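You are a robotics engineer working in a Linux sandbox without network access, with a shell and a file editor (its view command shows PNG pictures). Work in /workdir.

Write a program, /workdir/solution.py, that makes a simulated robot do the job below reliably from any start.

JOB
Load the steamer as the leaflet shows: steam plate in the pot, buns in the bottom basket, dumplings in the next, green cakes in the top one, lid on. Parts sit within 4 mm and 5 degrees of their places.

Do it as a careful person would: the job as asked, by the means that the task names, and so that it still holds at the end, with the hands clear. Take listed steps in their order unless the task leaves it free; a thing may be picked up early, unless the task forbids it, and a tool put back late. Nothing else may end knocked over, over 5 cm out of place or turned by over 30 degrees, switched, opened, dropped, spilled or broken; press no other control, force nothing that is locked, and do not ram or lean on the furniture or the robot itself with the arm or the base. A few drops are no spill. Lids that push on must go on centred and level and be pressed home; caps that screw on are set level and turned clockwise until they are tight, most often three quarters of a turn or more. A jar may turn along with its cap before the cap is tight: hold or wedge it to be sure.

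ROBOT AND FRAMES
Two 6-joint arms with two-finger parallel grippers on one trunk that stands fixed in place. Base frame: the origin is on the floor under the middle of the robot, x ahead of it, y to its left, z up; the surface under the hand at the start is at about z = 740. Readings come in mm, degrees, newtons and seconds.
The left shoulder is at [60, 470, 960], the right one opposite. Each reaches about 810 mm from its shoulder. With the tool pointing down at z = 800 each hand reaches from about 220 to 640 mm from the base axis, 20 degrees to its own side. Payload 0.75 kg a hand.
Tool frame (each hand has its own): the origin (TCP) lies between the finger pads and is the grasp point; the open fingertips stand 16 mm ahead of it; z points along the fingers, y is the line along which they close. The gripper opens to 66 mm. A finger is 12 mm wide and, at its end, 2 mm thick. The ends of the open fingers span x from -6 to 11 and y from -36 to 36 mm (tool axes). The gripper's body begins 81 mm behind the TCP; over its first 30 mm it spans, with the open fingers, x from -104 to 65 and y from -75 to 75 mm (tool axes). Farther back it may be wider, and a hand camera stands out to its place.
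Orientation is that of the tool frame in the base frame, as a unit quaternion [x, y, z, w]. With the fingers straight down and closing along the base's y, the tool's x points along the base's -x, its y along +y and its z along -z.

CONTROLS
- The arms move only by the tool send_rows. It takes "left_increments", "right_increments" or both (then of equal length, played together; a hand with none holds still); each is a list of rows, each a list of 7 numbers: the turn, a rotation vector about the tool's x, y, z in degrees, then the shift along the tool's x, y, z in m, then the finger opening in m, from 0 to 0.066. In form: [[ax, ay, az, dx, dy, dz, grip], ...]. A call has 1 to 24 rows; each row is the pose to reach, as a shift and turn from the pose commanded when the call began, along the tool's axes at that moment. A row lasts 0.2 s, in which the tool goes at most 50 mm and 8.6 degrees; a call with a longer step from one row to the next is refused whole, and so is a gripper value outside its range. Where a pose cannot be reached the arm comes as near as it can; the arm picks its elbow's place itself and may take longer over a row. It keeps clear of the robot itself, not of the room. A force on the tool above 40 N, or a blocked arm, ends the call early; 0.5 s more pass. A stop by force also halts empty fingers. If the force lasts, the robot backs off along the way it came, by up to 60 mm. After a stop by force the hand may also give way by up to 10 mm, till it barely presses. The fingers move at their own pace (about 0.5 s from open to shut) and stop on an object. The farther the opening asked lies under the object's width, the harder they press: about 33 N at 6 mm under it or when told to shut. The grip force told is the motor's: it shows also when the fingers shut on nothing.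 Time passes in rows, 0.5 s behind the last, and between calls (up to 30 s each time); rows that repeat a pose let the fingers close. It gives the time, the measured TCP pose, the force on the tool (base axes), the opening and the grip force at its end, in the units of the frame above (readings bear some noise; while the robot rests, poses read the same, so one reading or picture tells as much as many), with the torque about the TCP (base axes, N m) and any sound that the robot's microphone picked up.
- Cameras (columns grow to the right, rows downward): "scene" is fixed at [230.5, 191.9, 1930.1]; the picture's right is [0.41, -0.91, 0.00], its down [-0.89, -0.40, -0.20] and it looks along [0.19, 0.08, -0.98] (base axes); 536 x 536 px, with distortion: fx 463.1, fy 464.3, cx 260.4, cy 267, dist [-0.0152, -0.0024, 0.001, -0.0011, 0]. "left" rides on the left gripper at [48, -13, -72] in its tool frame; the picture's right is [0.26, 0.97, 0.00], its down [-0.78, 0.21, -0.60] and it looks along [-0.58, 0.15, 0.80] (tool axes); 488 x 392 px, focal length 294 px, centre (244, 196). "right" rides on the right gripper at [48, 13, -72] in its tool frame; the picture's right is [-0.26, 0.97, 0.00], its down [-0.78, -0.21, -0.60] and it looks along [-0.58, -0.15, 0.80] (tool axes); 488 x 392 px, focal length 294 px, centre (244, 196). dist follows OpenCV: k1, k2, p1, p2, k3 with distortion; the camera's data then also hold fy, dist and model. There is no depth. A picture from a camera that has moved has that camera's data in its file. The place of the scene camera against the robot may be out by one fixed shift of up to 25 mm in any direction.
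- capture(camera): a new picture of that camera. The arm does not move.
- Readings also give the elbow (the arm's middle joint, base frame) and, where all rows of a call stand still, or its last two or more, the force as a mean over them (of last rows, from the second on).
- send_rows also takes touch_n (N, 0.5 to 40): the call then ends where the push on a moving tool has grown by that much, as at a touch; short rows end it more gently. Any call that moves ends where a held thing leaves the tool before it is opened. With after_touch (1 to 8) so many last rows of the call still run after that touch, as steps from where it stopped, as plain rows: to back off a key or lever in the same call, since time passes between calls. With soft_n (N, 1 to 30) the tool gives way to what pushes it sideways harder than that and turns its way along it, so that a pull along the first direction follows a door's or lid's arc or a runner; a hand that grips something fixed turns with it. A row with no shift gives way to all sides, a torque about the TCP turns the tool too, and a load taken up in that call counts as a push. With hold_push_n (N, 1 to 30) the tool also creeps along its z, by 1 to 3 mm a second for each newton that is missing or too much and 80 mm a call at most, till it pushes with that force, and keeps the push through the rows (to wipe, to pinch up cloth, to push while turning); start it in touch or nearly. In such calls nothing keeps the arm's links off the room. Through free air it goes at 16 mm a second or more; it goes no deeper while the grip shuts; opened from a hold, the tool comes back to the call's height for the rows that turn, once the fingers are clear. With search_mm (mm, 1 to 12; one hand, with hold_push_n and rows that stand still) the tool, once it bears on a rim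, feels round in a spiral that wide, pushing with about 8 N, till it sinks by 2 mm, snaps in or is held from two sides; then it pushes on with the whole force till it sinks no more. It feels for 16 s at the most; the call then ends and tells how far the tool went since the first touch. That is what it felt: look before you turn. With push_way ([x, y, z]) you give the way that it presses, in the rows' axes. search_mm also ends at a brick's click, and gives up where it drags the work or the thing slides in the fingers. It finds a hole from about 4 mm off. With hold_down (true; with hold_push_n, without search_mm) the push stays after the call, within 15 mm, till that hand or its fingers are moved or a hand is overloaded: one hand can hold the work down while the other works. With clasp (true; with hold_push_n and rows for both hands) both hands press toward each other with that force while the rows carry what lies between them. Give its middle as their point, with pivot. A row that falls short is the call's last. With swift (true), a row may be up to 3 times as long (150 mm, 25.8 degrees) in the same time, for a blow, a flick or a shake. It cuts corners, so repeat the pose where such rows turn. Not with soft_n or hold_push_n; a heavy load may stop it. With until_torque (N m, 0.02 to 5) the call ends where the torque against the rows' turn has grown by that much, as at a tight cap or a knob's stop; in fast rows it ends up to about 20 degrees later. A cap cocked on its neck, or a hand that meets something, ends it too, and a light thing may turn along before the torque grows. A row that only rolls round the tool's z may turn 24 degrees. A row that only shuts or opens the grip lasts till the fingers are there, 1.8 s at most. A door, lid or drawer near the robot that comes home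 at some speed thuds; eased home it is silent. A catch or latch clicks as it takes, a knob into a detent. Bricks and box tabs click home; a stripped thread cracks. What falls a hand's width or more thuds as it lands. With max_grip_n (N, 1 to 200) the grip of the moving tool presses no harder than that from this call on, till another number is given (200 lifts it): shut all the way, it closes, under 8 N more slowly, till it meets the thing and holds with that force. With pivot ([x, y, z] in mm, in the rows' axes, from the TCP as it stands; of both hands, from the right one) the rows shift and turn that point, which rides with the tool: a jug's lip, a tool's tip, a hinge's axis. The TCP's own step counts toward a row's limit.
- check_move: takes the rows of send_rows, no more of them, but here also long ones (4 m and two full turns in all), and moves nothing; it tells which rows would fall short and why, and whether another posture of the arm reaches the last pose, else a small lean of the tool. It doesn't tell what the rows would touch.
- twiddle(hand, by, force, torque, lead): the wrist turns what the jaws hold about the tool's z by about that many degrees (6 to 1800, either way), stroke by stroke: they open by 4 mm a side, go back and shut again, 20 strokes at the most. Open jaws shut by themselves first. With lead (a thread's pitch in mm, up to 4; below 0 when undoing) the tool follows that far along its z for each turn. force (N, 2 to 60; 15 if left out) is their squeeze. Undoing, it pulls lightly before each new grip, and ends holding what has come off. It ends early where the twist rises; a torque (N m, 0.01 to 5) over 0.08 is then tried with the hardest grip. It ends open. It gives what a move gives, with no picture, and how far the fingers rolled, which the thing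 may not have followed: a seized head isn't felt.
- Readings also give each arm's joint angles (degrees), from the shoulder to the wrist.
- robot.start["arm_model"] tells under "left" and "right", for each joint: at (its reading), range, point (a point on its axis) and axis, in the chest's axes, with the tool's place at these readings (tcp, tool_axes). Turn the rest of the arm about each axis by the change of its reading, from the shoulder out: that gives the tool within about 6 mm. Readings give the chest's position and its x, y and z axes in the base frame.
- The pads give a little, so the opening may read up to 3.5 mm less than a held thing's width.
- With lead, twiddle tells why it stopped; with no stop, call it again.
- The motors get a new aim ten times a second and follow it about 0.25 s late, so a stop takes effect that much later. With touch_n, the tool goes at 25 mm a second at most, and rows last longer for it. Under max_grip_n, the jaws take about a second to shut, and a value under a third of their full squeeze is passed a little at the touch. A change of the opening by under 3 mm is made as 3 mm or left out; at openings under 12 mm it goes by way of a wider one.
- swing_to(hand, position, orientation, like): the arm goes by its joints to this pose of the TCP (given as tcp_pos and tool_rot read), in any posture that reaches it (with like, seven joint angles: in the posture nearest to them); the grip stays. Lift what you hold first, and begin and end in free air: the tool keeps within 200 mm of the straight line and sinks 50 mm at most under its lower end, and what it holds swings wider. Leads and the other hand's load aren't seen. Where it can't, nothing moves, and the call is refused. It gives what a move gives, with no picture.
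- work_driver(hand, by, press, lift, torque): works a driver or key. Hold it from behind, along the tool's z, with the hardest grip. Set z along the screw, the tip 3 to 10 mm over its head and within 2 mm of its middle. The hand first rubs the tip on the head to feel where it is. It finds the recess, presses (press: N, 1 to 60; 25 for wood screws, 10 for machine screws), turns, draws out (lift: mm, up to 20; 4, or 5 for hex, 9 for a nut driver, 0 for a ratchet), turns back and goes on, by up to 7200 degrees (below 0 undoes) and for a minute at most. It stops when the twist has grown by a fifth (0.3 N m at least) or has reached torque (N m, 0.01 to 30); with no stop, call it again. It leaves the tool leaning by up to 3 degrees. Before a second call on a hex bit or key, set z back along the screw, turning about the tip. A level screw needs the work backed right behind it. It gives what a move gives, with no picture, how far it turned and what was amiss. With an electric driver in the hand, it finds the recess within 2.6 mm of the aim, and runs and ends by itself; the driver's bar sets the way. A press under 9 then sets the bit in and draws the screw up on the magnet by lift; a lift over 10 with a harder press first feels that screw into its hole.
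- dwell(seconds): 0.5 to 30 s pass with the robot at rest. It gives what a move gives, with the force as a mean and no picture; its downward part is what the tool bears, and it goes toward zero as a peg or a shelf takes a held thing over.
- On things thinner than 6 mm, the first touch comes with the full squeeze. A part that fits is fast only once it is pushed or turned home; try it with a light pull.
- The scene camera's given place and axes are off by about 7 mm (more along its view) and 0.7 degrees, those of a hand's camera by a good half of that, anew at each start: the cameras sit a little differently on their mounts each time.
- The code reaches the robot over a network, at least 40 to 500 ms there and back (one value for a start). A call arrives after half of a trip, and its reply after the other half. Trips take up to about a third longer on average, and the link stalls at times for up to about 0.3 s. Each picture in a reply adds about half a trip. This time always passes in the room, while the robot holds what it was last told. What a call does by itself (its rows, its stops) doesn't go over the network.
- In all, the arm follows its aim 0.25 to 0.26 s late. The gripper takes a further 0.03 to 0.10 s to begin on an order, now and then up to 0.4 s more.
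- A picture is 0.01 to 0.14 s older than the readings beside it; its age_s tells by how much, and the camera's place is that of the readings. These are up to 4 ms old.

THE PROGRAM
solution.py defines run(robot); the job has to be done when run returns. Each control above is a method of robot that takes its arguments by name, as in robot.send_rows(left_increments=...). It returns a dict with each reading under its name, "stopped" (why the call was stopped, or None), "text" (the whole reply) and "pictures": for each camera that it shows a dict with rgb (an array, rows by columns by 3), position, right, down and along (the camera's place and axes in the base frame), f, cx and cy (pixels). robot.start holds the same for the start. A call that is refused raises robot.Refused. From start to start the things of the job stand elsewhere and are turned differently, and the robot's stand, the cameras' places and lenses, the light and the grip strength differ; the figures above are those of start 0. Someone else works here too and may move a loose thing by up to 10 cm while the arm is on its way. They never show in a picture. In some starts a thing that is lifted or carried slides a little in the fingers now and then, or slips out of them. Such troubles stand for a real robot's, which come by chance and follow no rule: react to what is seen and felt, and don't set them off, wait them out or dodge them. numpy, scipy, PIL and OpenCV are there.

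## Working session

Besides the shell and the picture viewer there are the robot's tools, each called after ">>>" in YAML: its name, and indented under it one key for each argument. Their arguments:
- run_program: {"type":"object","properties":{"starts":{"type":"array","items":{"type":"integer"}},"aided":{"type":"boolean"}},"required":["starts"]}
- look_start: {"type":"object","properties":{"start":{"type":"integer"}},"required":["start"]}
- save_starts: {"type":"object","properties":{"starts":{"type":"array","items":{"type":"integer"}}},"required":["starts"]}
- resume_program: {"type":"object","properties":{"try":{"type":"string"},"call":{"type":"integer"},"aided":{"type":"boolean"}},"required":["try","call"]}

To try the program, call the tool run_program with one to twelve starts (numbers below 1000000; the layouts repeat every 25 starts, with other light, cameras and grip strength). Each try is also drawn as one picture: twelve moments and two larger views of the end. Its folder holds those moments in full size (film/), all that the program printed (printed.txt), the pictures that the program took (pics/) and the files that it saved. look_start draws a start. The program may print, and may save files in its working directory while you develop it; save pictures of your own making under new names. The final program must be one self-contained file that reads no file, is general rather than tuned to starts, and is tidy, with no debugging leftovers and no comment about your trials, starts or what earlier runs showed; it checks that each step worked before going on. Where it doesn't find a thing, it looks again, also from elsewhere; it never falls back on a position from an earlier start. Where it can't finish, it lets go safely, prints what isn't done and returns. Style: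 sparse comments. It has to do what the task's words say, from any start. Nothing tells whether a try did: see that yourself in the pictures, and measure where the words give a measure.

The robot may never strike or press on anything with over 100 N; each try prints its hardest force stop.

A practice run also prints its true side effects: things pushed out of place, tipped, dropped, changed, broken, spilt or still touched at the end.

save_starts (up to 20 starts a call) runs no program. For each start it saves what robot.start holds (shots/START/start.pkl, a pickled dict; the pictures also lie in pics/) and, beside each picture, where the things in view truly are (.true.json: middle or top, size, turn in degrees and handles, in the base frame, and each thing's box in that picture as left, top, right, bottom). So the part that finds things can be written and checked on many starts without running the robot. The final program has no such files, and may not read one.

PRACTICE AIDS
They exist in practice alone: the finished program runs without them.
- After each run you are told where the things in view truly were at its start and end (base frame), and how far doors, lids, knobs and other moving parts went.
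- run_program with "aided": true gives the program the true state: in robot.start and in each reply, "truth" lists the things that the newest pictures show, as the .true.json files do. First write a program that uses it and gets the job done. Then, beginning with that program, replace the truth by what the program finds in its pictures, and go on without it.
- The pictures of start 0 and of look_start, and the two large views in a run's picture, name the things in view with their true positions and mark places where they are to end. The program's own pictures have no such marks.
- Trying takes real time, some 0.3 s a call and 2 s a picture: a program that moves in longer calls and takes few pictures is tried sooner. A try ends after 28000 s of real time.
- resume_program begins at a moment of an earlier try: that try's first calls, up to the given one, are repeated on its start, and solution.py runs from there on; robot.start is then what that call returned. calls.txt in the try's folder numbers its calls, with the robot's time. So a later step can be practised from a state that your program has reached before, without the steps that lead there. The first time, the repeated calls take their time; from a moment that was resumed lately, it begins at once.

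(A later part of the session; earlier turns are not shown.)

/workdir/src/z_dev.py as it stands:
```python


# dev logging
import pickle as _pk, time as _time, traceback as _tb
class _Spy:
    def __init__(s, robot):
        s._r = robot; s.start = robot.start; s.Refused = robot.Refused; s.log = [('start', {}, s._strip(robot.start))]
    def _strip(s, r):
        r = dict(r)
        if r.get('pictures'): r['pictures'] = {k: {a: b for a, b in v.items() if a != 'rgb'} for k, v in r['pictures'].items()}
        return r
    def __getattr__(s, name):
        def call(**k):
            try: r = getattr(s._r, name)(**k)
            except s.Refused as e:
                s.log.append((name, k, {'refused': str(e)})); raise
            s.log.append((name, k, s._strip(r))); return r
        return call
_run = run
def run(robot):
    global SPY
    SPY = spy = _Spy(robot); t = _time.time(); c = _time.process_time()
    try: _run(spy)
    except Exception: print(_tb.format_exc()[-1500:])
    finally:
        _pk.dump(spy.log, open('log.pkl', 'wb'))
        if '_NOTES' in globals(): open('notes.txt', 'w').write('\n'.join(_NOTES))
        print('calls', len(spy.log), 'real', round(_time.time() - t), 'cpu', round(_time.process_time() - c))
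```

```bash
        held = arm.load is not None
        if held:
            thing.become(self.carried(arm))
            thing.axis, arm.load = UP, None
        if arm.opening < OPEN:
            arm.set_fingers(min(GRIPS[thing.kind][2] + 10, OPEN))
            pos, rot = arm.pose()
            arm.line(pos - rot[..., 2] * 30, rot)
        if held:
            self.search(arm, thing)

    def measure(self, thing, count=2, tilt=2.):
        """Fits a part of the steamer, and what it stands on, from fresh views."""
        views = []
        for _ in range(count):
            views.append(self.view(self.left, thing, apart=[v.pos for v in views]))
        return self.refit(thing, views, side=4., up=3., tilt=tilt), views

    def bring(self, thing, place):
        """Brings the thing to its place, by way of the table if the left arm cannot do it in one go."""
        direct = self.plan(self.left, thing, place)[0]
        if direct > 22:
            cost, arm, spot = self.best_relay(thing, place, self.room.but(thing))
            if cost < direct:
                if cost > 2 * BEARABLE:
                    raise Trouble('the %s is out of reach' % thing.kind)
                self.transfer(arm, thing, Place(thing.kind, spot))
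        self.transfer(self.left, thing, place)

    def seated(self, thing, place):
        food = thing.kind in FOOD
        there, views = self.measure(thing, 1 if food else 2, 6. if food else 2.)
        if not there:
            self.search(self.left, thing)
            return False
        self.refit(place.base, views, side=1.5, up=1., tilt=.3)
        off = thing.pos - place.thing().pos
        if thing.kind == 'basket':
            thing.yaw = slat_direction(thing, views)
        dbg('SEATED', thing.kind, off, float(thing.tilt), thing.yaw, place.yaw)
        return norm(off[:2]) < 3.5 and abs(off[2]) < 4 and thing.tilt < (12 if food else 1.8)

    def fill(self, place):
        thing = None
        for attempt in range(5):
            try:
                if thing not in self.room.things:
                    choice = self.loose(place.kind)
                    if not choice:
                        return False
                    thing = min(choice, key=lambda t: norm(t.pos - shoulder('left')))
                self.bring(thing, place)
                if self.seated(thing, place):
                    self.stack.append(thing)
                    return True
            except Trouble as trouble:
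                dbg('TROUBLE', trouble)
                if attempt >= 2: return False  # dbg
        return False

    def load(self):
        self.survey()
        pot = base = self.stack[0]
        pot.yaw = handle_direction(pot, self.measure(pot, 3)[1])
        dbg('pot', pot.pos, float(pot.yaw))
        if not self.fill(Place('plate', UP * SEAT['plate', 'pot'], pot)):
            raise Trouble('plate')
        for food, count in FOOD.items():
            if not self.fill(Place('basket', UP * SEAT['basket', base.kind], base, pot.yaw)):
                raise Trouble('basket')
            base, (radius, first) = self.stack[-1], RINGS[food]
            slots = circle(count) @ turn(UP * (pot.yaw + first)).T * radius + UP * FLOOR
            for slot in sorted(slots, key=lambda s: -norm(base.pos + s - shoulder('left'))):
                if not self.fill(Place(food, slot, base)):
                    print('not done:', food)
        if not self.fill(Place('lid', UP * SEAT['lid', 'basket'], base)):
            raise Trouble('lid')
        self.travel(self.left, self.rest(self.left))


def run(robot):
    Job(robot).load()
EOF
cat > build.sh <<'EOF'
#!/bin/bash
cd /workdir/src; cat a_*.py b_*.py c_*.py d_*.py e_*.py z_dev.py > ../solution.py; cd ..; python3 -c "import solution"
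EOF
chmod +x build.sh; ./build.sh; python3 - <<'EOF'
from solution import *
for h,S in SURVEY.items():
  print([bool(in_range(inverse(h,np.array(s[:3],float),tool(*s[3:])))) for s in S])
EOF
```

```text
[True, True, True, True, True, True, True, True, True, True, True, True, True, True, True, True]
[True, True, True, True, True, True, True, True, True, True, True, True, True, True, True, True]
```

```bash
cd /workdir && cat build.sh && wc -l src/*.py && cat src/a_kin.py src/b_vis.py
```

```text
#!/bin/bash
cd /workdir/src; cat a_*.py b_*.py c_*.py d_*.py e_*.py z_dev.py > ../solution.py; cd ..; python3 -c "import solution"
  105 src/a_kin.py
  159 src/b_vis.py
  269 src/b_zfit.py
  122 src/c_arm.py
  175 src/d_room.py
  439 src/e_job.py
   20 src/probe1.py
   28 src/z_dev.py
 1317 total
"""Loads the steamer: plate, three baskets with their food, lid.

Each arm calibrates itself from its hand camera, things are found by fitting their
outlines, the left arm does the stacking and the right arm passes it what is out of reach.
Lengths are in mm, joint angles in radians, other angles in degrees.
"""
import itertools

import cv2
import numpy as np
from scipy.ndimage import map_coordinates, maximum_filter
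from scipy.optimize import least_squares
from scipy.signal import fftconvolve
from scipy.spatial.transform import Rotation as Rot

UP = np.array([0., 0., 1.])
TABLE = 740.
BOARD = 8.
OPEN = 66.
SIDE = {'left': 1, 'right': -1}
UPPER_ARM, FOREARM, HAND = np.array([59.55, 0., 300.]), 300., 199.75
Q_MIN = np.radians([-120, -100, 29, -135, 12, -165])
Q_MAX = np.radians([120, 67, 168, 135, 120, 165])
FOCAL, CENTRE, SIZE = 293.9, np.array([243.5, 195.5]), (488, 392)
CAM_POS = {'left': np.array([48.2, -13.4, -72.]), 'right': np.array([48., 13.4, -72.2])}
CAM_ROT = {'left': Rot.from_rotvec([-31.19, -24., 72.47], degrees=True).as_matrix(),
           'right': Rot.from_rotvec([-25.68, -33.41, 100.8], degrees=True).as_matrix()}


_NOTES = []  # dbg
def dbg(*a):  # dbg
    _NOTES.append('%d ' % len(globals().get('SPY').log if 'SPY' in globals() else []) + ' '.join(np.array2string(np.asarray(x), precision=1, suppress_small=True, max_line_width=300) if isinstance(x, np.ndarray) else '%.2f' % x if isinstance(x, float) else str(x) for x in a))  # dbg
class Trouble(Exception):
    """A step did not work out."""


# ---------------------------------------------------------------- kinematics

def norm(v):
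    return np.linalg.norm(v, axis=-1)


def unit(v):
    return v / (norm(v)[..., None] + 1e-12)


def turn(rotvec):
    return Rot.from_rotvec(rotvec, degrees=True).as_matrix()


def about(axis, angle):
    """Rotation matrices about coordinate axis 0, 1 or 2, in radians."""
    i, j = (axis + 1) % 3, (axis + 2) % 3
    m = np.zeros(np.shape(angle) + (3, 3))
    m[..., axis, axis] = 1
    m[..., i, i] = m[..., j, j] = np.cos(angle)
    m[..., j, i] = np.sin(angle)
    m[..., i, j] = -m[..., j, i]
    return m


def tool(yaw, lean=0., roll=0.):
    """Fingers down, tipped towards `yaw` by `lean` and sideways by `roll`."""
    return (about(2, np.radians(yaw)) @ about(0, np.radians(roll))
            @ about(1, np.pi - np.radians(lean)))


def circle(n):
    a = np.arange(n) * 2 * np.pi / n
    return np.c_[np.cos(a), np.sin(a), np.zeros(n)]


def shoulder(hand):
    return np.array([60., 470. * SIDE[hand], 960.])


def links(hand, q):
    """Elbow, wrist and tool orientation."""
    upper = about(2, q[..., 0]) @ about(1, q[..., 1])
    fore = upper @ about(1, q[..., 2])
    elbow = shoulder(hand) + upper @ UPPER_ARM
    rot = fore @ about(2, q[..., 3]) @ about(1, q[..., 4]) @ about(2, q[..., 5])
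    return elbow, elbow + fore[..., 2] * FOREARM, rot


def forward(hand, q):
    _, wrist, rot = links(hand, q)
    return wrist + rot[..., 2] * HAND, rot


def inverse(hand, pos, rot):
    w = pos - rot[..., 2] * HAND - shoulder(hand)
    upper, bend = norm(UPPER_ARM), np.arctan2(UPPER_ARM[0], UPPER_ARM[2])
    e = np.arccos(np.clip((norm(w) ** 2 - upper ** 2 - FOREARM ** 2) / (2 * upper * FOREARM), -1, 1))
    q1 = np.arctan2(w[..., 1], w[..., 0])
    q2 = (np.arctan2(norm(w[..., :2]), w[..., 2]) - bend
          - np.arctan2(FOREARM * np.sin(e), upper + FOREARM * np.cos(e)))
    m = np.swapaxes(about(2, q1) @ about(1, q2 + e + bend), -1, -2) @ rot
    return np.stack([q1, q2, e + bend, np.arctan2(m[..., 1, 2], m[..., 0, 2]),
                     np.arccos(np.clip(m[..., 2, 2], -1, 1)),
                     np.arctan2(m[..., 2, 1], -m[..., 2, 0])], -1)


def in_range(q, slack=0.):
    return ((q > Q_MIN - slack) & (q < Q_MAX + slack)).all(-1)


# ---------------------------------------------------------------- pictures

# One finger as the hand camera sees it, y counted outward from its pad.
FINGER_OUTLINE = np.array([[-19.8, 5., -34.], [-1.8, -.1, 16.4], [8.5, .1, 16.8], [16.3, 19.3, -24.]])
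FINGER_HULL = np.vstack([FINGER_OUTLINE, [[-29, 6, -56], [-27, 28, -56], [22, 30, -46], [23, 3, -46]]])


def fingers(points, width):
    return [(points + [0, width / 2, 0]) * [1, side, 1] for side in (1, -1)]


def project(points, pos, axes):
    v = (points - pos) @ axes
    return v[..., :2] / np.maximum(v[..., 2:], 1e-3) * FOCAL + CENTRE


def sample(image, px, border=cv2.BORDER_CONSTANT):
    grid = np.clip(px, -9, 999).astype(np.float32).reshape(len(px), -1, 2)
    return cv2.remap(image, grid, None, cv2.INTER_LINEAR, borderMode=border).reshape(px.shape[:-1] + image.shape[2:])


def ramp(x, zero, one):
    return np.clip((x - zero) / (one - zero), 0, 1)


class View:
    def __init__(self, arm, picture):
        self.arm, self.rgb, self.width = arm, picture['rgb'], arm.width
        axes = Rot.from_matrix(np.transpose([picture[k] for k in ('right', 'down', 'along')]))
        rot = axes.as_matrix() @ CAM_ROT[arm.hand].T
        self.q = inverse(arm.hand, picture['position'] - rot @ CAM_POS[arm.hand], rot)
        self.update()

    def update(self):
        self.pos, self.axes = self.arm.camera(self.q)
        self.image = cv2.GaussianBlur(self.rgb.astype(np.float32), (0, 0), .7) / self.arm.grey.astype(np.float32)
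        self.free = self.arm.unhidden(self.width)
        self.maps = {}

    def project(self, points):
        return project(points, self.pos, self.axes)

    def colour(self, name):
        """How much each pixel looks like the named material, from 0 to 1."""
        if name not in self.maps:
            red, green, blue = np.moveaxis(cv2.GaussianBlur(self.image, (0, 0), .6) + .02, 2, 0)
            self.maps[name] = COLOURS[name](np.log(red / green), np.log(blue / green), green).astype(np.float32)
        return self.maps[name]


def filling(u, v, light):
    return ramp(u, .18, .28) * ramp(u, .95, .85) * ramp(v + 1.6 * u, -.08, .1) * ramp(v, -.03, -.1) * ramp(light, .25, .35)


COLOURS = {
    'bun': lambda u, v, light: ramp(abs(u - .05), .16, .11) * ramp(abs(v + .07), .22, .14) * ramp(light, .75, 1.45),
    'dumpling': lambda u, v, light: np.maximum(filling(u, v, light),
                                               ramp(-v - 2.3 * u, .08, .25) * ramp(u, -.02, .06) * ramp(v, -.3, -.45)),
    'filling': filling,
    'cake': lambda u, v, light: ramp(u, -.05, -.15) * ramp(v, -.15, -.3),
    'bamboo': lambda u, v, light: ramp(u, .07, .13) * ramp(u, .65, .5) * ramp(v + 1.5 * u, .05, -.05),
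    'wood': lambda u, v, light: ramp(u, .33, .45) * ramp(v, -.15, -.3) * ramp(light, .75, .55),
    'red': lambda u, v, light: ramp(u, .55, .75) * ramp(v, -.45, -.3),
    'blue': lambda u, v, light: ramp(u, -.15, -.28) * ramp(v, .08, .18),
    'black': lambda u, v, light: ramp(light, .6, .4) * ramp(abs(u) + abs(v), .45, .3),
}


# ---------------------------------------------------------------- self-calibration

def finger_distance(views):
    """Signed pixel distance from the fingers, which are dark in every picture."""
    light = np.percentile([v.rgb.max(2) for v in views], 80, axis=0).astype(np.uint8)
    dark = (light < .55 * np.percentile(light, 70)).astype(np.uint8)
    blobs = cv2.findContours(cv2.morphologyEx(dark, cv2.MORPH_OPEN, np.ones((3, 3))), cv2.RETR_EXTERNAL, cv2.CHAIN_APPROX_SIMPLE)[0]
    filled = np.zeros_like(dark)
    for blob in blobs:
        if cv2.contourArea(blob) > 3000:
            cv2.fillConvexPoly(filled, cv2.convexHull(blob), 1)
    filled |= dark & cv2.dilate(filled, np.ones((5, 5)))
    return (cv2.distanceTransform(1 - filled, cv2.DIST_L2, 0) - cv2.distanceTransform(filled, cv2.DIST_L2, 0)
            + filled - .5)


def triangulate(origin_a, ray_a, origin_b, ray_b):
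    a, b, base = unit(ray_a), unit(ray_b), origin_b - origin_a
    c, on_a, on_b = (a * b).sum(1), (a * base).sum(1), (b * base).sum(1)
    t = (on_a - c * on_b) / (1 - c * c + 1e-9)
    point = origin_a + a * t[:, None]
    return point, t, norm(point - origin_b - b * (c * t - on_b)[:, None])


def match_features(views, mask, slack):
    """Rows of: first view, second view, the feature's ray in each."""
    sift, found, rows = cv2.SIFT_create(contrastThreshold=.012, enable_precise_upscale=True), {}, []
    for i, view in enumerate(views):
        keys, codes = sift.detectAndCompute(cv2.cvtColor(view.rgb, cv2.COLOR_RGB2GRAY), mask)
        if len(keys) > 10:
            rays = np.c_[(np.array([k.pt for k in keys]) - CENTRE) / FOCAL, np.ones(len(keys))]
            found[i] = rays, np.sqrt(codes / codes.sum(1, keepdims=True))
    for i, j in itertools.combinations(found, 2):
        near = cv2.BFMatcher().knnMatch(found[i][1], found[j][1], k=2)
        near = sorted((a.distance / b.distance, a.queryIdx, a.trainIdx) for a, b in near if a.distance < .8 * b.distance)
        near = sorted({m[2]: m for m in near[::-1]}.values())
        a, b = found[i][0][[m[1] for m in near]], found[j][0][[m[2] for m in near]]
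        point, depth, miss = triangulate(views[i].pos, a @ views[i].axes.T, views[j].pos, b @ views[j].axes.T)
        keep = (miss < slack * depth) & (depth > 60) & (abs(point[:, 2] - TABLE - 130) < 230)
        a, b = a[keep], b[keep]
        if len(a) >= 10:
            fits = cv2.findEssentialMat(a[:, :2].copy(), b[:, :2].copy(), np.eye(3), cv2.USAC_MAGSAC, .999, 1 / FOCAL)[1]
            if fits is not None and fits.sum() >= 9:
                rows.append(np.c_[np.tile([i, j], (len(a), 1)), a, b][fits[:, 0] > 0][:60])
    return np.vstack(rows + [np.zeros((0, 8))])


def calibrate(arm, views):
    """Fits the joints' offsets and the camera's mount.

    Returns the places of the features seen and the doubt left in the wrist's angles.
    """
    distance = finger_distance(views)
    outline = np.vstack([np.linspace(p, q, 9)[1:-1] for p, q in zip(FINGER_OUTLINE, FINGER_OUTLINE[1:])])
    outline = np.vstack(fingers(outline, OPEN))
    spread = np.r_[.01, .5, .5, [3] * 3, [4] * 3, [.5] * 3]
    readings = np.array([v.q for v in views])

    def rays(rows):
        pos, axes = arm.camera(readings)
        i, j = rows[:, :2].T.astype(int)
        return pos[i], np.einsum('nij,nj->ni', axes[i], rows[:, 2:5]), pos[j], np.einsum('nij,nj->ni', axes[j], rows[:, 5:])

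    def errors(cal, rows):
        arm.cal = cal
        here, a, there, b = rays(rows)
        u, v = np.cross(there - here, b), np.cross(there - here, a)
        px = project(outline, *arm.mount())
        edge = map_coordinates(distance, px.T[::-1], order=1, mode='nearest') * (abs(px - CENTRE) < CENTRE).all(1)
        return np.r_[FOCAL * (a * u).sum(1) / np.hypot(norm(u), norm(v)), .7 * edge, .7 * cal / spread]

    arm.cal = np.zeros(12)
    for slack, scales in ((.17, (20, 8, 3, 1)), (.04, (3, 1, .5))):
        for view in views:
            view.update()
        rows = match_features(views, (distance > 6).astype(np.uint8), slack)
        for scale in scales:
            best = least_squares(errors, arm.cal, args=(rows,), loss='cauchy', f_scale=scale, x_scale=spread, max_nfev=30)
            arm.cal = best.x
    doubt = np.sqrt(np.diag(np.linalg.inv(best.jac.T @ best.jac + np.diag(.1 / spread ** 2))))[3:6].max()
    points, depth, miss = triangulate(*rays(rows))
    true = miss < .005 * depth
    return points[true], doubt if true.sum() > .6 * len(rows) + 30 else np.inf


def table_grey(views):
    table = np.mgrid[330:730:8, -400:600:8, 0:1].reshape(3, -1).T + UP * TABLE
    seen = np.vstack([sample(v.rgb, px)[sample(v.free, px) > .9] for v in views for px in [v.project(table)]]) + 1.
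    return np.median(seen[np.ptp(np.log(seen), axis=1) < .25], axis=0)
```

```bash
cd /workdir && cat src/b_zfit.py src/c_arm.py
```

```text
# ---------------------------------------------------------------- things and their outlines

class Shape:
    """A solid of revolution standing on its origin.

    solids: rings of (inner radius, outer radius, bottom, top) that fill it
    edges:  circles of (radius, height, colour inside or None) that show in a picture
    dome:   (radius, height) profile of a convex part of one colour
    """

    def __init__(self, solids, edges=(), dome=(), colour=None):
        self.solids, self.edges, self.colour = np.array(solids, float), edges, colour
        self.radius, self.height = self.solids[:, 1].max(), self.solids[:, 3].max()
        self.dome = np.vstack([circle(40) * r + UP * z for r, z in dome] + [np.zeros((0, 3))])
        self.skin = np.vstack([circle(max(8, int(r / 3))) * r + UP * z for _, r, *ends in solids for z in ends])


SHAPES = {
    'pot': Shape([(0, 74, 5, 74), (70.5, 77, 50, 90), (70.5, 88.5, 86, 90), (70.5, 74, 90, 97)],
                 [(70.6, 97, None), (75.4, 94, None), (88.6, 90, None), (57.7, 74, None), (74.5, 5.5, 'red')]),
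    'basket': Shape([(70.5, 82.5, 0, 45), (70.5, 74, 45, 52), (0, 71, 0, 12)],
                    [(70.5, 52, None), (75.7, 49.5, None), (82.6, 45, None), (82.2, 0, 'bamboo')]),
    'plate': Shape([(0, 67, 0, 3), (0, 8.6, 0, 22)], [(67, 2.8, None)], [(8.5, 3.5), (8.6, 20.2), (6.8, 22)], 'black'),
    'lid': Shape([(0, 82.5, 0, 24), (0, 12.5, 0, 46)], [(82.7, 24, None), (82.3, 0, 'bamboo')],
                 [(12.4, 24), (12.6, 43), (10, 46)], 'wood'),
    'bun': Shape([(0, 24.5, 4, 19), (0, 19, 0, 25), (0, 11, 0, 33)], (),
                 [(17, 0), (21.7, 3), (24.6, 8), (25, 12), (24.2, 17), (21.5, 23.3), (15.3, 28.7), (8, 32)], 'bun'),
    'dumpling': Shape([(0, 17.5, 0, 30.5)], [(13.1, 30.7, 'filling')],
                      [(13, 0), (16.8, 4.2), (18, 11), (17.4, 18), (17.4, 30.2)], 'dumpling'),
    'cake': Shape([(0, 19, 0, 20.2)], [(9.4, 20.5, None), (7, 20.5, None)],
                  [(17.3, 0), (18.5, 3), (19.1, 8), (19.4, 13), (18, 18), (14.5, 20.6)], 'cake'),
}
FOOD = {'bun': 4, 'dumpling': 5, 'cake': 5}


def upright(axis):
    """The shortest turn from the vertical to this axis."""
    way = np.cross(UP, axis)
    return Rot.from_rotvec(unit(way + [1e-9, 0, 0]) * np.arctan2(norm(way), axis[2])).as_matrix()


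class Thing:
    def __init__(self, kind, pos, axis=UP):
        self.kind, self.shape = kind, SHAPES[kind]
        self.pos, self.axis = np.array(pos, float), np.array(axis, float)
        self.yaw, self.match, self.points = None, 0., 0

    @property
    def middle(self):
        return self.pos + self.axis * self.shape.height / 2

    @property
    def tilt(self):
        return np.degrees(np.arccos(np.clip(self.axis[2], -1, 1)))

    def copy(self):
        return Thing(self.kind, self.pos, self.axis)

    def become(self, other):
        self.pos, self.axis = other.pos, other.axis

    def put(self, points):
        return self.pos + points @ upright(self.axis).T

    def distances(self, points):
        """Signed distances to each of its solids, along a new first axis."""
        rel = points - self.pos
        z = rel @ self.axis
        r = np.sqrt(np.maximum((rel * rel).sum(-1) - z * z, 0))
        return np.array([box(np.maximum(r - r1, r0 - r if r0 else -99), np.maximum(z - z1, z0 - z))
                         for r0, r1, z0, z1 in self.shape.solids])


def box(a, b):
    return np.hypot(np.maximum(a, 0), np.maximum(b, 0)) + np.minimum(np.maximum(a, b), 0)


def hidden(points, eye, things):
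    steps = points[:, None] + unit(eye - points)[:, None] * np.r_[2:30:2., 30:200:5.][:, None]
    blocked = np.zeros(len(points), bool)
    for thing in things:
        if norm(steps[::4, ::4] - thing.middle).min() < 1.2 * thing.shape.radius + 25:
            blocked |= (thing.distances(steps) < -.5).any((0, 2))
    return blocked


def curves(thing, view):
    """The closed curves that the thing shows in this view, with the colour inside each."""
    shape = thing.shape
    if len(shape.dome):
        cloud = thing.put(shape.dome)
        px = view.project(cloud)
        hull = cv2.convexHull(px.astype(np.float32), returnPoints=False)[:, 0]
        hull = np.r_[hull, hull[0]]
        along = np.r_[0, np.cumsum(norm(np.diff(px[hull], axis=0)))]
        at = np.arange(48) * along[-1] / 48
        yield np.transpose([np.interp(at, along, c) for c in cloud[hull].T]), shape.colour, False
    for r, z, colour in shape.edges:
        yield thing.put(circle(80 if r > 30 else 20) * r + UP * z), colour, True


def evidence(thing, views, others, spread):
    """For each visible outline point: how the pose moves it, and the edges found along its normal."""
    found, spin = [], upright(thing.axis)[:, :2].T * np.radians(1)
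    for view in views:
        if unit(thing.middle - view.pos) @ view.axes[:, 2] < .3:
            continue
        for points, colour, own in curves(thing, view):
            px = view.project(points)
            way = unit(np.roll(px, -1, 0) - np.roll(px, 1, 0))
            normal = way[:, ::-1] * [1, -1]
            normal *= np.sign((normal * (px - px.mean(0))).sum())
            seen = (sample(view.free, px) > .9) & ((points - view.pos) @ view.axes[:, 2] > 20)
            if seen.any():
                seen[seen] = ~hidden(points[seen], view.pos, list(others) + [thing] * own)
            if seen.any():
                points, px, normal = points[seen], px[seen], normal[seen]
                moves = [points + e for e in np.eye(3)] + [points + np.cross(w, points - thing.middle) for w in spin]
                found.append((view, colour, px, normal, ((view.project(np.array(moves)) - px) * normal).sum(2).T))
    if not found:
        return np.zeros((0, 5)), None, None
    lever = np.vstack([f[4] for f in found])
    reach = int(np.clip(2.5 * np.percentile(norm(lever * spread), 90), 4, 60)) + 4
    offsets, strengths = np.arange(-reach, reach + .1, .5), []
    for view, colour, px, normal, _ in found:
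        strip = px[:, None] + normal[:, None] * offsets[:, None]
        slope = norm(np.gradient(np.sqrt(sample(view.image, strip, cv2.BORDER_REPLICATE)), axis=1))
        peak = (slope == maximum_filter(slope, (1, 5))) & (sample(view.free, strip) > .9)
        strength = peak * slope ** 2 / (slope ** 2 + .008 ** 2)
        if colour:
            like = sample(view.colour(colour), strip)
            strength *= ramp(np.roll(like, 5, 1), 0, .6) * ramp(np.roll(like, 5, 1) - np.roll(like, -5, 1), -.15, .45)
        strengths.append(strength)
    return lever, offsets, np.vstack(strengths)


def climb(lever, offsets, strength, guesses, prior, spread, blurs):
    """Mean-shift ascent of pose changes on the edges found. Returns the best and its share of edges met."""
    rows = np.arange(len(lever))
    for blur in blurs:
        gap = offsets[:, None] - offsets
        kernel = np.exp(-.5 * (gap / blur) ** 2)
        mass, pull = strength @ kernel, strength @ (kernel * gap)
        for _ in range(6):
            moved = guesses @ lever.T
            at = np.clip(np.rint((moved - offsets[0]) * 2).astype(int), 0, len(offsets) - 1)
            met = mass[rows, at]
            weight = met / (met + .15) * .25 / max(blur / 1.5, 1) * (abs(moved) < offsets[-1])
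            target = offsets[at] + pull[rows, at] / (met + 1e-6)
            normal = (lever.T * weight[:, None]) @ lever + np.diag(spread ** -2.)
            guesses = np.linalg.solve(normal, ((weight * target) @ lever + prior / spread ** 2)[..., None])[..., 0]
    met = np.minimum(met, 1).sum(1)
    best = np.argmax(met - (((guesses - prior) / spread) ** 2).sum(1))
    return guesses[best], met[best] / len(lever)


def fit(thing, views, others=(), side=4., up=3., tilt=3.):
    """The thing's pose that best explains the views, near the given one by about these spreads."""
    spread = np.array([side, side, up, tilt, tilt])
    now, dice = thing.copy(), np.random.default_rng(0)
    for share in (1, .25, .05):
        lever, offsets, strength = evidence(now, views, others, spread * share)
        if len(lever) < 12:
            break
        spin = upright(now.axis)[:, :2]
        prior = np.r_[thing.middle - now.middle, np.degrees(np.cross(now.axis, thing.axis)) @ spin]
        guesses = np.vstack([np.zeros(5), dice.normal(size=(int(40 * share), 5)) * spread * share])
        blurs = [b for b in (8, 4, 2) if b < offsets[-1] / 4] + [1.2, 1.]
        step, now.match = climb(lever, offsets, strength, guesses, prior, spread, blurs)
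        middle, now.axis = now.middle + step[:3], turn(spin @ step[3:]) @ now.axis
        now.pos, now.points = middle - now.axis * now.shape.height / 2, len(lever)
    return now


# ---------------------------------------------------------------- finding things

CELL = 3.
GRID = np.mgrid[150:900:CELL, -600:930:CELL, 0:1][..., 0].transpose(1, 2, 0)


def overhead(views, z, layer):
    """The mean over the views of a layer laid on the level z, and how many views see each cell."""
    total, count, points = 0., 0., GRID + UP * z
    for view in views:
        px, ray = view.project(points), view.pos - points
        weight = sample(view.free, px) * ramp(norm(ray), 750, 550) * ramp(unit(ray)[..., 2], .3, .5)
        total, count = total + weight * layer(view, px), count + weight
    return total / (count + .05), count


def colour_map(views, name, z):
    return overhead(views, z, lambda view, px: sample(view.colour(name), px))


def grain(view, px):
    """Direction of edges as a doubled angle, so that both polarities agree."""
    dx, dy = np.gradient(np.sqrt(sample(view.image, px, cv2.BORDER_REPLICATE)), axis=(0, 1))
    doubled = ((dx + 1j * dy) ** 2).sum(-1)
    return doubled / (abs(doubled) + .03 ** 2)


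def band(field, inner, outer, order=0):
    k = (np.mgrid[-45:46, -45:46] * CELL * [[[1]], [[1j]]]).sum(0)
    inside = (abs(k) >= inner) & (abs(k) <= outer)
    return fftconvolve(field, inside * np.exp(-1j * order * np.angle(k)) / inside.sum(), 'same').real


def candidates(kind, views, level):
    shape = SHAPES[kind]
    r = shape.radius
    if kind in FOOD:
        like, count = colour_map(views, kind, level + shape.height / 2)
        score, least = (band(like, 0, .7 * r) - band(like, 1.5 * r, 2 * r)) * (count > .5), .25
    else:
        r, z, _ = shape.edges[0]
        score, least = band(overhead(views, level + z, grain)[0], r - 4, r + 4, 2), .07
        score *= ramp(band(colour_map(views, 'bamboo', level + z)[0], 0, 60), *((.2, .4) if kind in ('basket', 'lid') else (.5, .3)))
    peaks = (score == maximum_filter(score, int(1.4 * r / CELL))) & (score > least)
    return (GRID[peaks] + UP * level)[np.argsort(-score[peaks])][:FOOD.get(kind, 2) + 5]


def facing(thing, views, most=7):
    """The nearest views that show the thing."""
    shown = [v for v in views if sample(v.free, v.project(thing.put(thing.shape.skin))).mean() > .3]
    return sorted(shown, key=lambda v: norm(v.pos - thing.middle))[:most]


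def clash(a, b):
    level = abs(a.middle[2] - b.middle[2]) < (a.shape.height + b.shape.height) / 2 - 12
    return level and norm((a.middle - b.middle)[:2]) < .8 * (a.shape.radius + b.shape.radius)


def detect(kind, views, others, level=TABLE):
    """Things of this kind that stand on about this level, best first."""
    found = []
    for pos in candidates(kind, views, level + (BOARD / 2 if kind in FOOD else 0)):
        guess = Thing(kind, pos)
        thing = fit(guess, facing(guess, views), others, side=5, up=5, tilt=10 if kind in FOOD else 2)
        if thing.points > 30 and thing.match > .55:
            found.append(thing)
    kept = []
    for thing in sorted(found, key=lambda t: -t.match * t.points ** .15):
        if not any(clash(thing, other) for other in kept + list(others)):
            kept.append(thing)
    return kept


def visible(view, points, things):
    flat = points.reshape(-1, 3)
    return ((sample(view.free, view.project(flat)) > .9) & ~hidden(flat, view.pos, things)).reshape(points.shape[:-1])


def slat_direction(basket, views):
    floor = np.mgrid[-60:61:1.5, -60:61:1.5, 12:13][..., 0].transpose(1, 2, 0)
    points, total = basket.pos + floor, 0j
    for view in views:
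        total += grain(view, view.project(points))[visible(view, points, [basket]) & (norm(floor) < 60)].sum()
    return np.degrees(np.angle(-total)) / 2


def handle_direction(pot, views):
    points = pot.pos + np.array([circle(360) * r + UP * 71 for r in (91, 94, 97)])
    seen = np.array([visible(view, points, [pot]) for view in views])
    dark = np.array([sample(view.colour('black'), view.project(points)) for view in views])
    ring = ((dark - .5) * seen).sum((0, 1)).reshape(2, 180).sum(0)
    score = sum(np.roll(ring, k) * ramp(abs(k), 18, 8) for k in range(-18, 19))
    return (np.argmax(score) + 90.) % 180 - 90


# ---------------------------------------------------------------- one arm

class Arm:
    def __init__(self, robot, hand):
        self.robot, self.hand = robot, hand
        self.cal = np.zeros(12)
        self.shift = np.zeros(3)
        self.grey = np.full(3, 115.)
        self.opening = OPEN
        self.load = None
        self.bias = np.zeros(6)
        self.note(robot.start)
        self.aim, self.in_step = self.q, False

    def note(self, reply):
        q = np.radians(np.array(reply[self.hand + '_joint angles'])[[0, 1, 3, 4, 5, 6]])
        q[[0, 3, 5]] *= -SIDE[self.hand]
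        fine = inverse(self.hand, np.array(reply[self.hand + '_tcp_pos']), forward(self.hand, q)[1])
        self.q = fine if np.abs(fine - q).max() < .005 else q
        self.width = reply[self.hand + '_gripper_width']

    def pose(self, q=None):
        """Where the tool really is at these joint readings."""
        pos, rot = forward(self.hand, (self.q if q is None else q) + np.radians(self.cal[:6]))
        return pos + self.shift, rot

    def joints(self, pos, rot):
        return inverse(self.hand, pos - self.shift, rot) - np.radians(self.cal[:6])

    def mount(self):
        return CAM_POS[self.hand] + self.cal[6:9], turn(self.cal[9:]) @ CAM_ROT[self.hand]

    def camera(self, q):
        (pos, rot), (at, axes) = self.pose(q), self.mount()
        return pos + rot @ at, rot @ axes

    def unhidden(self, width):
        """Mask of the pixels that the fingers leave free."""
        mask = np.ones(SIZE[::-1], np.uint8)
        for finger in fingers(FINGER_HULL, width):
            cv2.fillConvexPoly(mask, cv2.convexHull(project(finger, *self.mount()).round().astype(np.int32)), 0)
        return cv2.erode(mask, np.ones((7, 7)), borderValue=0).astype(np.float32)

    def look(self):
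        return View(self, self.robot.capture(camera=self.hand)['pictures'][self.hand])

    def swing(self, q):
        pos, rot = forward(self.hand, q)
        reply = self.robot.swing_to(hand=self.hand, position=pos.tolist(),
                                    orientation=Rot.from_matrix(rot).as_quat().tolist())
        self.note(reply)
        self.aim, self.in_step = q, True

    def play(self, q):
        """Limits between which friction and sag leave the joints off their command."""
        reach = norm((links(self.hand, q)[1] - shoulder(self.hand))[:2])
        return (np.radians([-.15, .25, -.1, -.1, -.15, -.2]) + self.bias,
                np.radians([.15, .5 + .0043 * reach, .8, .1, .25, .2]) + self.bias)

    def strides(self, path, mm, degrees):
        pos, rot = forward(self.hand, path)
        angle = Rot.from_matrix(np.swapaxes(rot[:-1], 1, 2) @ rot[1:]).magnitude()
        angle = np.degrees(np.maximum(angle, np.abs(np.diff(path, axis=0)).max(1)))
        return np.maximum(norm(np.diff(pos, axis=0)) / mm, angle / degrees) + 1e-6

    def follow(self, path, pace=30., opening=None):
        """Runs along joint waypoints, commanding ahead of the joints' play."""
        self.opening = self.opening if opening is None else opening
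        path = np.vstack([self.q, path])
        along = np.r_[0, np.cumsum(self.strides(path, pace, 3 + pace / 10))]
        n = int(np.ceil(along[-1])) + 2
        speed = np.minimum(1, np.minimum(np.arange(1, n + 1) / 2.5, np.arange(n, 0, -1) / 3.5))
        at = np.cumsum(speed) / speed.sum() * along[-1]
        off, last, aims = self.q - self.aim, self.q, []
        for q in np.transpose([np.interp(at, along, joint) for joint in path.T]):
            low, high = self.play(q)
            want = np.clip(off - 15 * (q - last), np.minimum(low, off), np.maximum(high, off))
            off, last = off + np.clip(want - off, -.02, .02), q
            aims.append(q - off)
        self.send(aims + aims[-1:] * 2)
        dbg('   follow', self.hand, n, self.pose()[0] - self.pose(last)[0], np.degrees(self.q - last), self.width)

    def line(self, pos, rot=None, pace=12., opening=None):
        """Moves the tool straight to this pose."""
        here, now = self.pose()
        share = np.linspace(0, 1, 9)[1:, None]
        swing = Rot.from_matrix((now if rot is None else rot) @ now.T).as_rotvec(degrees=True)
        path = self.joints(here + share * (pos - here), turn(share * swing) @ now)
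        if not in_range(path[-1], np.radians(5)):
            raise Trouble('a pose is out of reach')
        self.follow(path, pace, opening)

    def settle(self, pos, rot, within=1.):
        for _ in range(3):
            self.line(pos, rot)
            if norm(self.pose()[0] - pos) < within:
                break

    def set_fingers(self, opening, **options):
        self.opening = opening
        for _ in range(4):
            before = self.width
            self.send([self.aim] * 3, **options)
            if abs(self.width - before) < .5 or abs(self.width - opening) < 1:
                break

    def send(self, aims, **options):
        aims = np.vstack([self.aim, aims])
        parts = np.ceil(self.strides(aims, 46., 8.)).astype(int)
        aims = np.vstack([np.linspace(a, b, n + 1)[1:] for a, b, n in zip(aims, aims[1:], parts)])
        for batch in np.array_split(aims, int(np.ceil(len(aims) / 24))):
            (start, axes), (pos, rot) = forward(self.hand, self.aim), forward(self.hand, batch)
            rows = np.c_[Rot.from_matrix(axes.T @ rot).as_rotvec(degrees=True),
                         (pos - start) @ axes / 1000, np.full(len(batch), self.opening / 1000)]
            reply = self.robot.send_rows(**{self.hand + '_increments': rows.tolist()}, **options)
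            self.note(reply)
            self.aim = batch[-1]
            if reply['stopped']:
                self.aim, self.in_step = self.q - np.mean(self.play(self.q), axis=0), False
                raise Trouble('the %s arm was stopped: %s' % (self.hand, reply['stopped']))
```

```bash
cd /workdir && cat src/d_room.py src/z_dev.py
```

```text
# ---------------------------------------------------------------- the room and what fits in it

def finger_points():
    back = np.r_[0:53:6.5, 60, 70, 82]
    middle, half = 3 - .05 * back, np.minimum(6 + .33 * back, 31)
    inner, outer = .1 * back, np.minimum(2 + .42 * back, 27)
    return np.vstack([np.c_[middle + k * half, y, 16.5 - back]
                      for k, y in ((-1, inner), (1, inner), (-1, outer), (0, outer), (1, outer))])


FINGER_POINTS = finger_points()
HAND_BALLS = np.array([(x, y, -91, 15) for x in (-16, 8) for y in range(-63, 64, 21)]
                      + [(47, -13, -84, 13), (47, 13, -84, 13), (52, 0, -98, 14), (30, 0, -98, 16)]
                      + [(x, 0, -116, 25) for x in (-91, -65, -40)] + [(0, 0, z, 33) for z in (-125, -160, -200)], float)
PLATFORM = 165., 840.


def body(arm, q, width, load=None):
    """Centres and radii of balls that cover the hand, its load and the forearm."""
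    elbow, wrist, rot = links(arm.hand, q + np.radians(arm.cal[:6]))
    points = np.vstack(fingers(FINGER_POINTS, width) + ([] if load is None else [load.put(load.shape.skin)]))
    balls = np.vstack([np.c_[points, np.zeros(len(points))], HAND_BALLS])
    hand = wrist[:, None] + (balls[:, :3] + UP * HAND) @ np.swapaxes(rot, 1, 2)
    fore = wrist[:, None] + (elbow - wrist)[:, None] * np.linspace(.15, 1, 6)[:, None]
    return np.concatenate([hand, fore], 1) + arm.shift, np.r_[balls[:, 3], [42] * 6]


class Room:
    def __init__(self):
        self.things = []
        self.board = self.leaflet = self.extent = None

    def but(self, *things):
        return [t for t in self.things if t not in things]

    def off_board(self, points):
        if self.board is None:
            return np.full(points.shape[:-1], 999.)
        centre, axes, half = self.board
        return box(*np.moveaxis(abs((points[..., :2] - centre) @ axes) - half, -1, 0))

    def level(self, points):
        return TABLE + BOARD * (self.off_board(points) < 0)

    def gaps(self, points, radii, things):
        """For each set of balls, its distance to each obstacle."""
        x, y, z = np.moveaxis(points, -1, 0)
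        gaps = [z - self.level(points) + 4, box(x - PLATFORM[0], z - PLATFORM[1])]
        if self.leaflet is not None:
            normal, offset, middle = self.leaflet
            gaps.append(box(points @ normal - offset, np.maximum(abs(y - middle) - 250, z - TABLE - 300)) - 8)
        gaps = list((np.array(gaps) - radii).min(2))
        for thing in things:
            close = norm(points - thing.middle) - radii < np.hypot(thing.shape.radius, thing.shape.height / 2) + 45
            if close.any():
                near = np.full((len(thing.shape.solids),) + close.shape, 45.)
                near[:, close] = thing.distances(points[close]) - np.broadcast_to(radii, close.shape)[close]
                gaps.extend(near.min(2))
                if thing.kind == 'pot':
                    gaps.append((box(norm((points - thing.pos)[..., :2]) - 102, abs(z - thing.pos[2] - 70) - 5) - radii).min(1) + 2)
        return np.array(gaps)

    def rate(self, arm, pos, rot, ways, width, things, margin=0., load=None):
        """Cost of tool poses, each with the straight ways into it: infinite where out of reach."""
        shape, ways = pos.shape[:-1], [np.broadcast_to(w, pos.shape).reshape(-1, 3) for w in ways]
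        pos, rot = pos.reshape(-1, 3), rot.reshape(-1, 3, 3)
        q = np.array([arm.joints(pos + way, rot) for way in [0] + ways])
        ok, cost = in_range(q).all(0), np.full(len(pos), np.inf)
        if ok.any():
            q = q[:, ok]
            swept = [q[0]] + [q[0] + (end - q[0]) * k for end in q[1:] for k in (.4, 1)]
            gaps = self.gaps(*body(arm, np.vstack(swept), width, load), things)
            gaps = gaps.reshape(len(gaps), len(swept), -1).min(1) - margin
            d = np.degrees(q)
            cost[ok] = (10 * np.exp(-np.maximum(gaps, -30) / 3).sum(0)
                        + (1.5 * ramp(d[..., 2], 45, 29) + 3 * ramp(d[..., 4], 35, 12)
                           + (d[..., 3] / 80) ** 2 + (d[..., 5] / 130) ** 2).max(0))
        return cost.reshape(shape)

    def route(self, arm, goal, things):
        """Joint waypoints to the goal that keep the hand and its load clear."""
        def stations(q):
            pos, rot = arm.pose(q)
            inward = unit((shoulder(arm.hand) - pos) * [1, 1, 0])
            near = arm.joints(np.array([pos + UP * up + inward * back for up in (0, 40, 80, 130, 190, 260)
                                        for back in (0, 50, 110, 180)]), rot)[1:]
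            return np.vstack([q, near[in_range(near)]])

        def length(a, b):
            return np.hypot(norm(arm.pose(a)[0] - arm.pose(b)[0]), 80 * norm(a - b))

        def clearance(path):
            return self.gaps(*body(arm, path, max(arm.width, arm.opening), arm.load), things).min(0)

        def shortfall(a, b):
            path = np.linspace(a, b, int(length(a, b) / 15) + 2)
            wanted = np.minimum(ends[0] + .25 * length(path, arm.q), ends[1] + .25 * length(path, goal))
            return (np.minimum(wanted - 3, 24) - clearance(path)).max() if len(path) > 2 else 0.

        ends = clearance(np.array([arm.q, goal]))
        outs, ins = stations(arm.q), stations(goal)
        lack_out, lack_in = [shortfall(arm.q, q) for q in outs], [shortfall(q, goal) for q in ins]
        total = length(outs, arm.q)[:, None] + length(outs[:, None], ins) + length(ins, goal)
        total += 60 * np.maximum(np.maximum.outer(lack_out, lack_in), 0)
        best = np.inf, None
        for i, j in zip(*np.unravel_index(np.argsort(total, axis=None), total.shape)):
            if total[i, j] >= best[0]:
                break
            lack = max(shortfall(outs[i], ins[j]), 0)
            if total[i, j] + 60 * lack < best[0]:
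                best = total[i, j] + 60 * lack, (i, j, max(lack, lack_out[i], lack_in[j]))
        i, j, lack = best[1]
        dbg('   route', i, j, float(lack), ends)
        if lack > 15:
            raise Trouble('no clear way for the %s arm' % arm.hand)
        return np.vstack([np.linspace(a, b, 9)[1:] for a, b in ((arm.q, outs[i]), (outs[i], ins[j]), (ins[j], goal))])


def find_board(views):
    like, count = colour_map(views, 'blue', TABLE + BOARD)
    blue = cv2.morphologyEx(((like > .5) & (count > .5)).astype(np.uint8), cv2.MORPH_OPEN, np.ones((5, 5)))
    if blue.sum() < 1000:
        return None
    centre, size, angle = cv2.minAreaRect(GRID[blue > 0][:, :2].astype(np.float32))
    return np.array(centre), about(2, np.radians(angle))[:2, :2], np.array(size) / 2 + CELL / 2


def find_leaflet(points, pot):
    rel = points - pot.pos
    points = points[(rel[:, 2] > 40) & (rel[:, 0] > 110) & (rel[:, 0] < 420) & (abs(rel[:, 1]) < 320)]
    if len(points) < 12:
        return None
    middle = np.median(points, axis=0)
    rel = points - middle
    a, b, c = least_squares(lambda v: np.r_[rel[:, 0] - rel[:, 1:] @ v[:2] - v[2], 20 * v[:2]], [0, .5, 0],
                            loss='cauchy', f_scale=4).x
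    normal = unit(np.array([-1, a, b]))
    return normal, normal @ (middle + [c, 0, 0]), np.mean(np.percentile(points[:, 1], [5, 95]))


# ---------------------------------------------------------------- grasps

PINCH = np.array([3., 0., 9.])
# Radius and height of the spot that is pinched, its width, the force.
GRIPS = {'plate': (0, 13.5, 17, 25), 'lid': (0, 35, 25, 30), 'basket': (76.5, 29, 12, 40),
         'bun': (0, 13, 49, 4), 'dumpling': (0, 16, 35, 4), 'cake': (0, 12, 38, 4)}
YAWS = np.arange(0, 360, 10.)
APPROACH, LIFT = 45., 50.


def grasps(kind):
    """Tool poses in the frame of the upright thing, and a cost for each."""
    radius, height = GRIPS[kind][:2]
    if kind == 'basket':
        lean, side = np.array(list(itertools.product(np.arange(-18, 19, 6.), (1, -1)))).T
    else:
        lean, side = np.arange(-12, 55, 6.), np.zeros(12)
    rot = tool(0, lean)
    return np.outer(side, [0, radius, 0]) + UP * height - rot @ PINCH, rot, (lean / (8 if radius else 28)) ** 2


def around(thing, pos, rot, yaws):
    """Tool poses for each of these grasps, turned about the thing's axis by each yaw."""
    spin = upright(thing.axis) @ about(2, np.radians(yaws))
    return thing.pos + np.einsum('yij,gj->gyi', spin, pos), spin @ rot[:, None]


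def heading(rot):
    return np.degrees(np.arctan2(-rot[..., 0, 1], rot[..., 1, 1]))


def between(a, b):
    return np.degrees(Rot.from_matrix(np.swapaxes(a, -1, -2) @ b).magnitude())


# dev logging
import pickle as _pk, time as _time, traceback as _tb
class _Spy:
    def __init__(s, robot):
        s._r = robot; s.start = robot.start; s.Refused = robot.Refused; s.log = [('start', {}, s._strip(robot.start))]
    def _strip(s, r):
        r = dict(r)
        if r.get('pictures'): r['pictures'] = {k: {a: b for a, b in v.items() if a != 'rgb'} for k, v in r['pictures'].items()}
        return r
    def __getattr__(s, name):
        def call(**k):
            try: r = getattr(s._r, name)(**k)
            except s.Refused as e:
                s.log.append((name, k, {'refused': str(e)})); raise
            s.log.append((name, k, s._strip(r))); return r
        return call
_run = run
def run(robot):
    global SPY
    SPY = spy = _Spy(robot); t = _time.time(); c = _time.process_time()
    try: _run(spy)
    except Exception: print(_tb.format_exc()[-1500:])
    finally:
        _pk.dump(spy.log, open('log.pkl', 'wb'))
        if '_NOTES' in globals(): open('notes.txt', 'w').write('\n'.join(_NOTES))
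        print('calls', len(spy.log), 'real', round(_time.time() - t), 'cpu', round(_time.process_time() - c))
```

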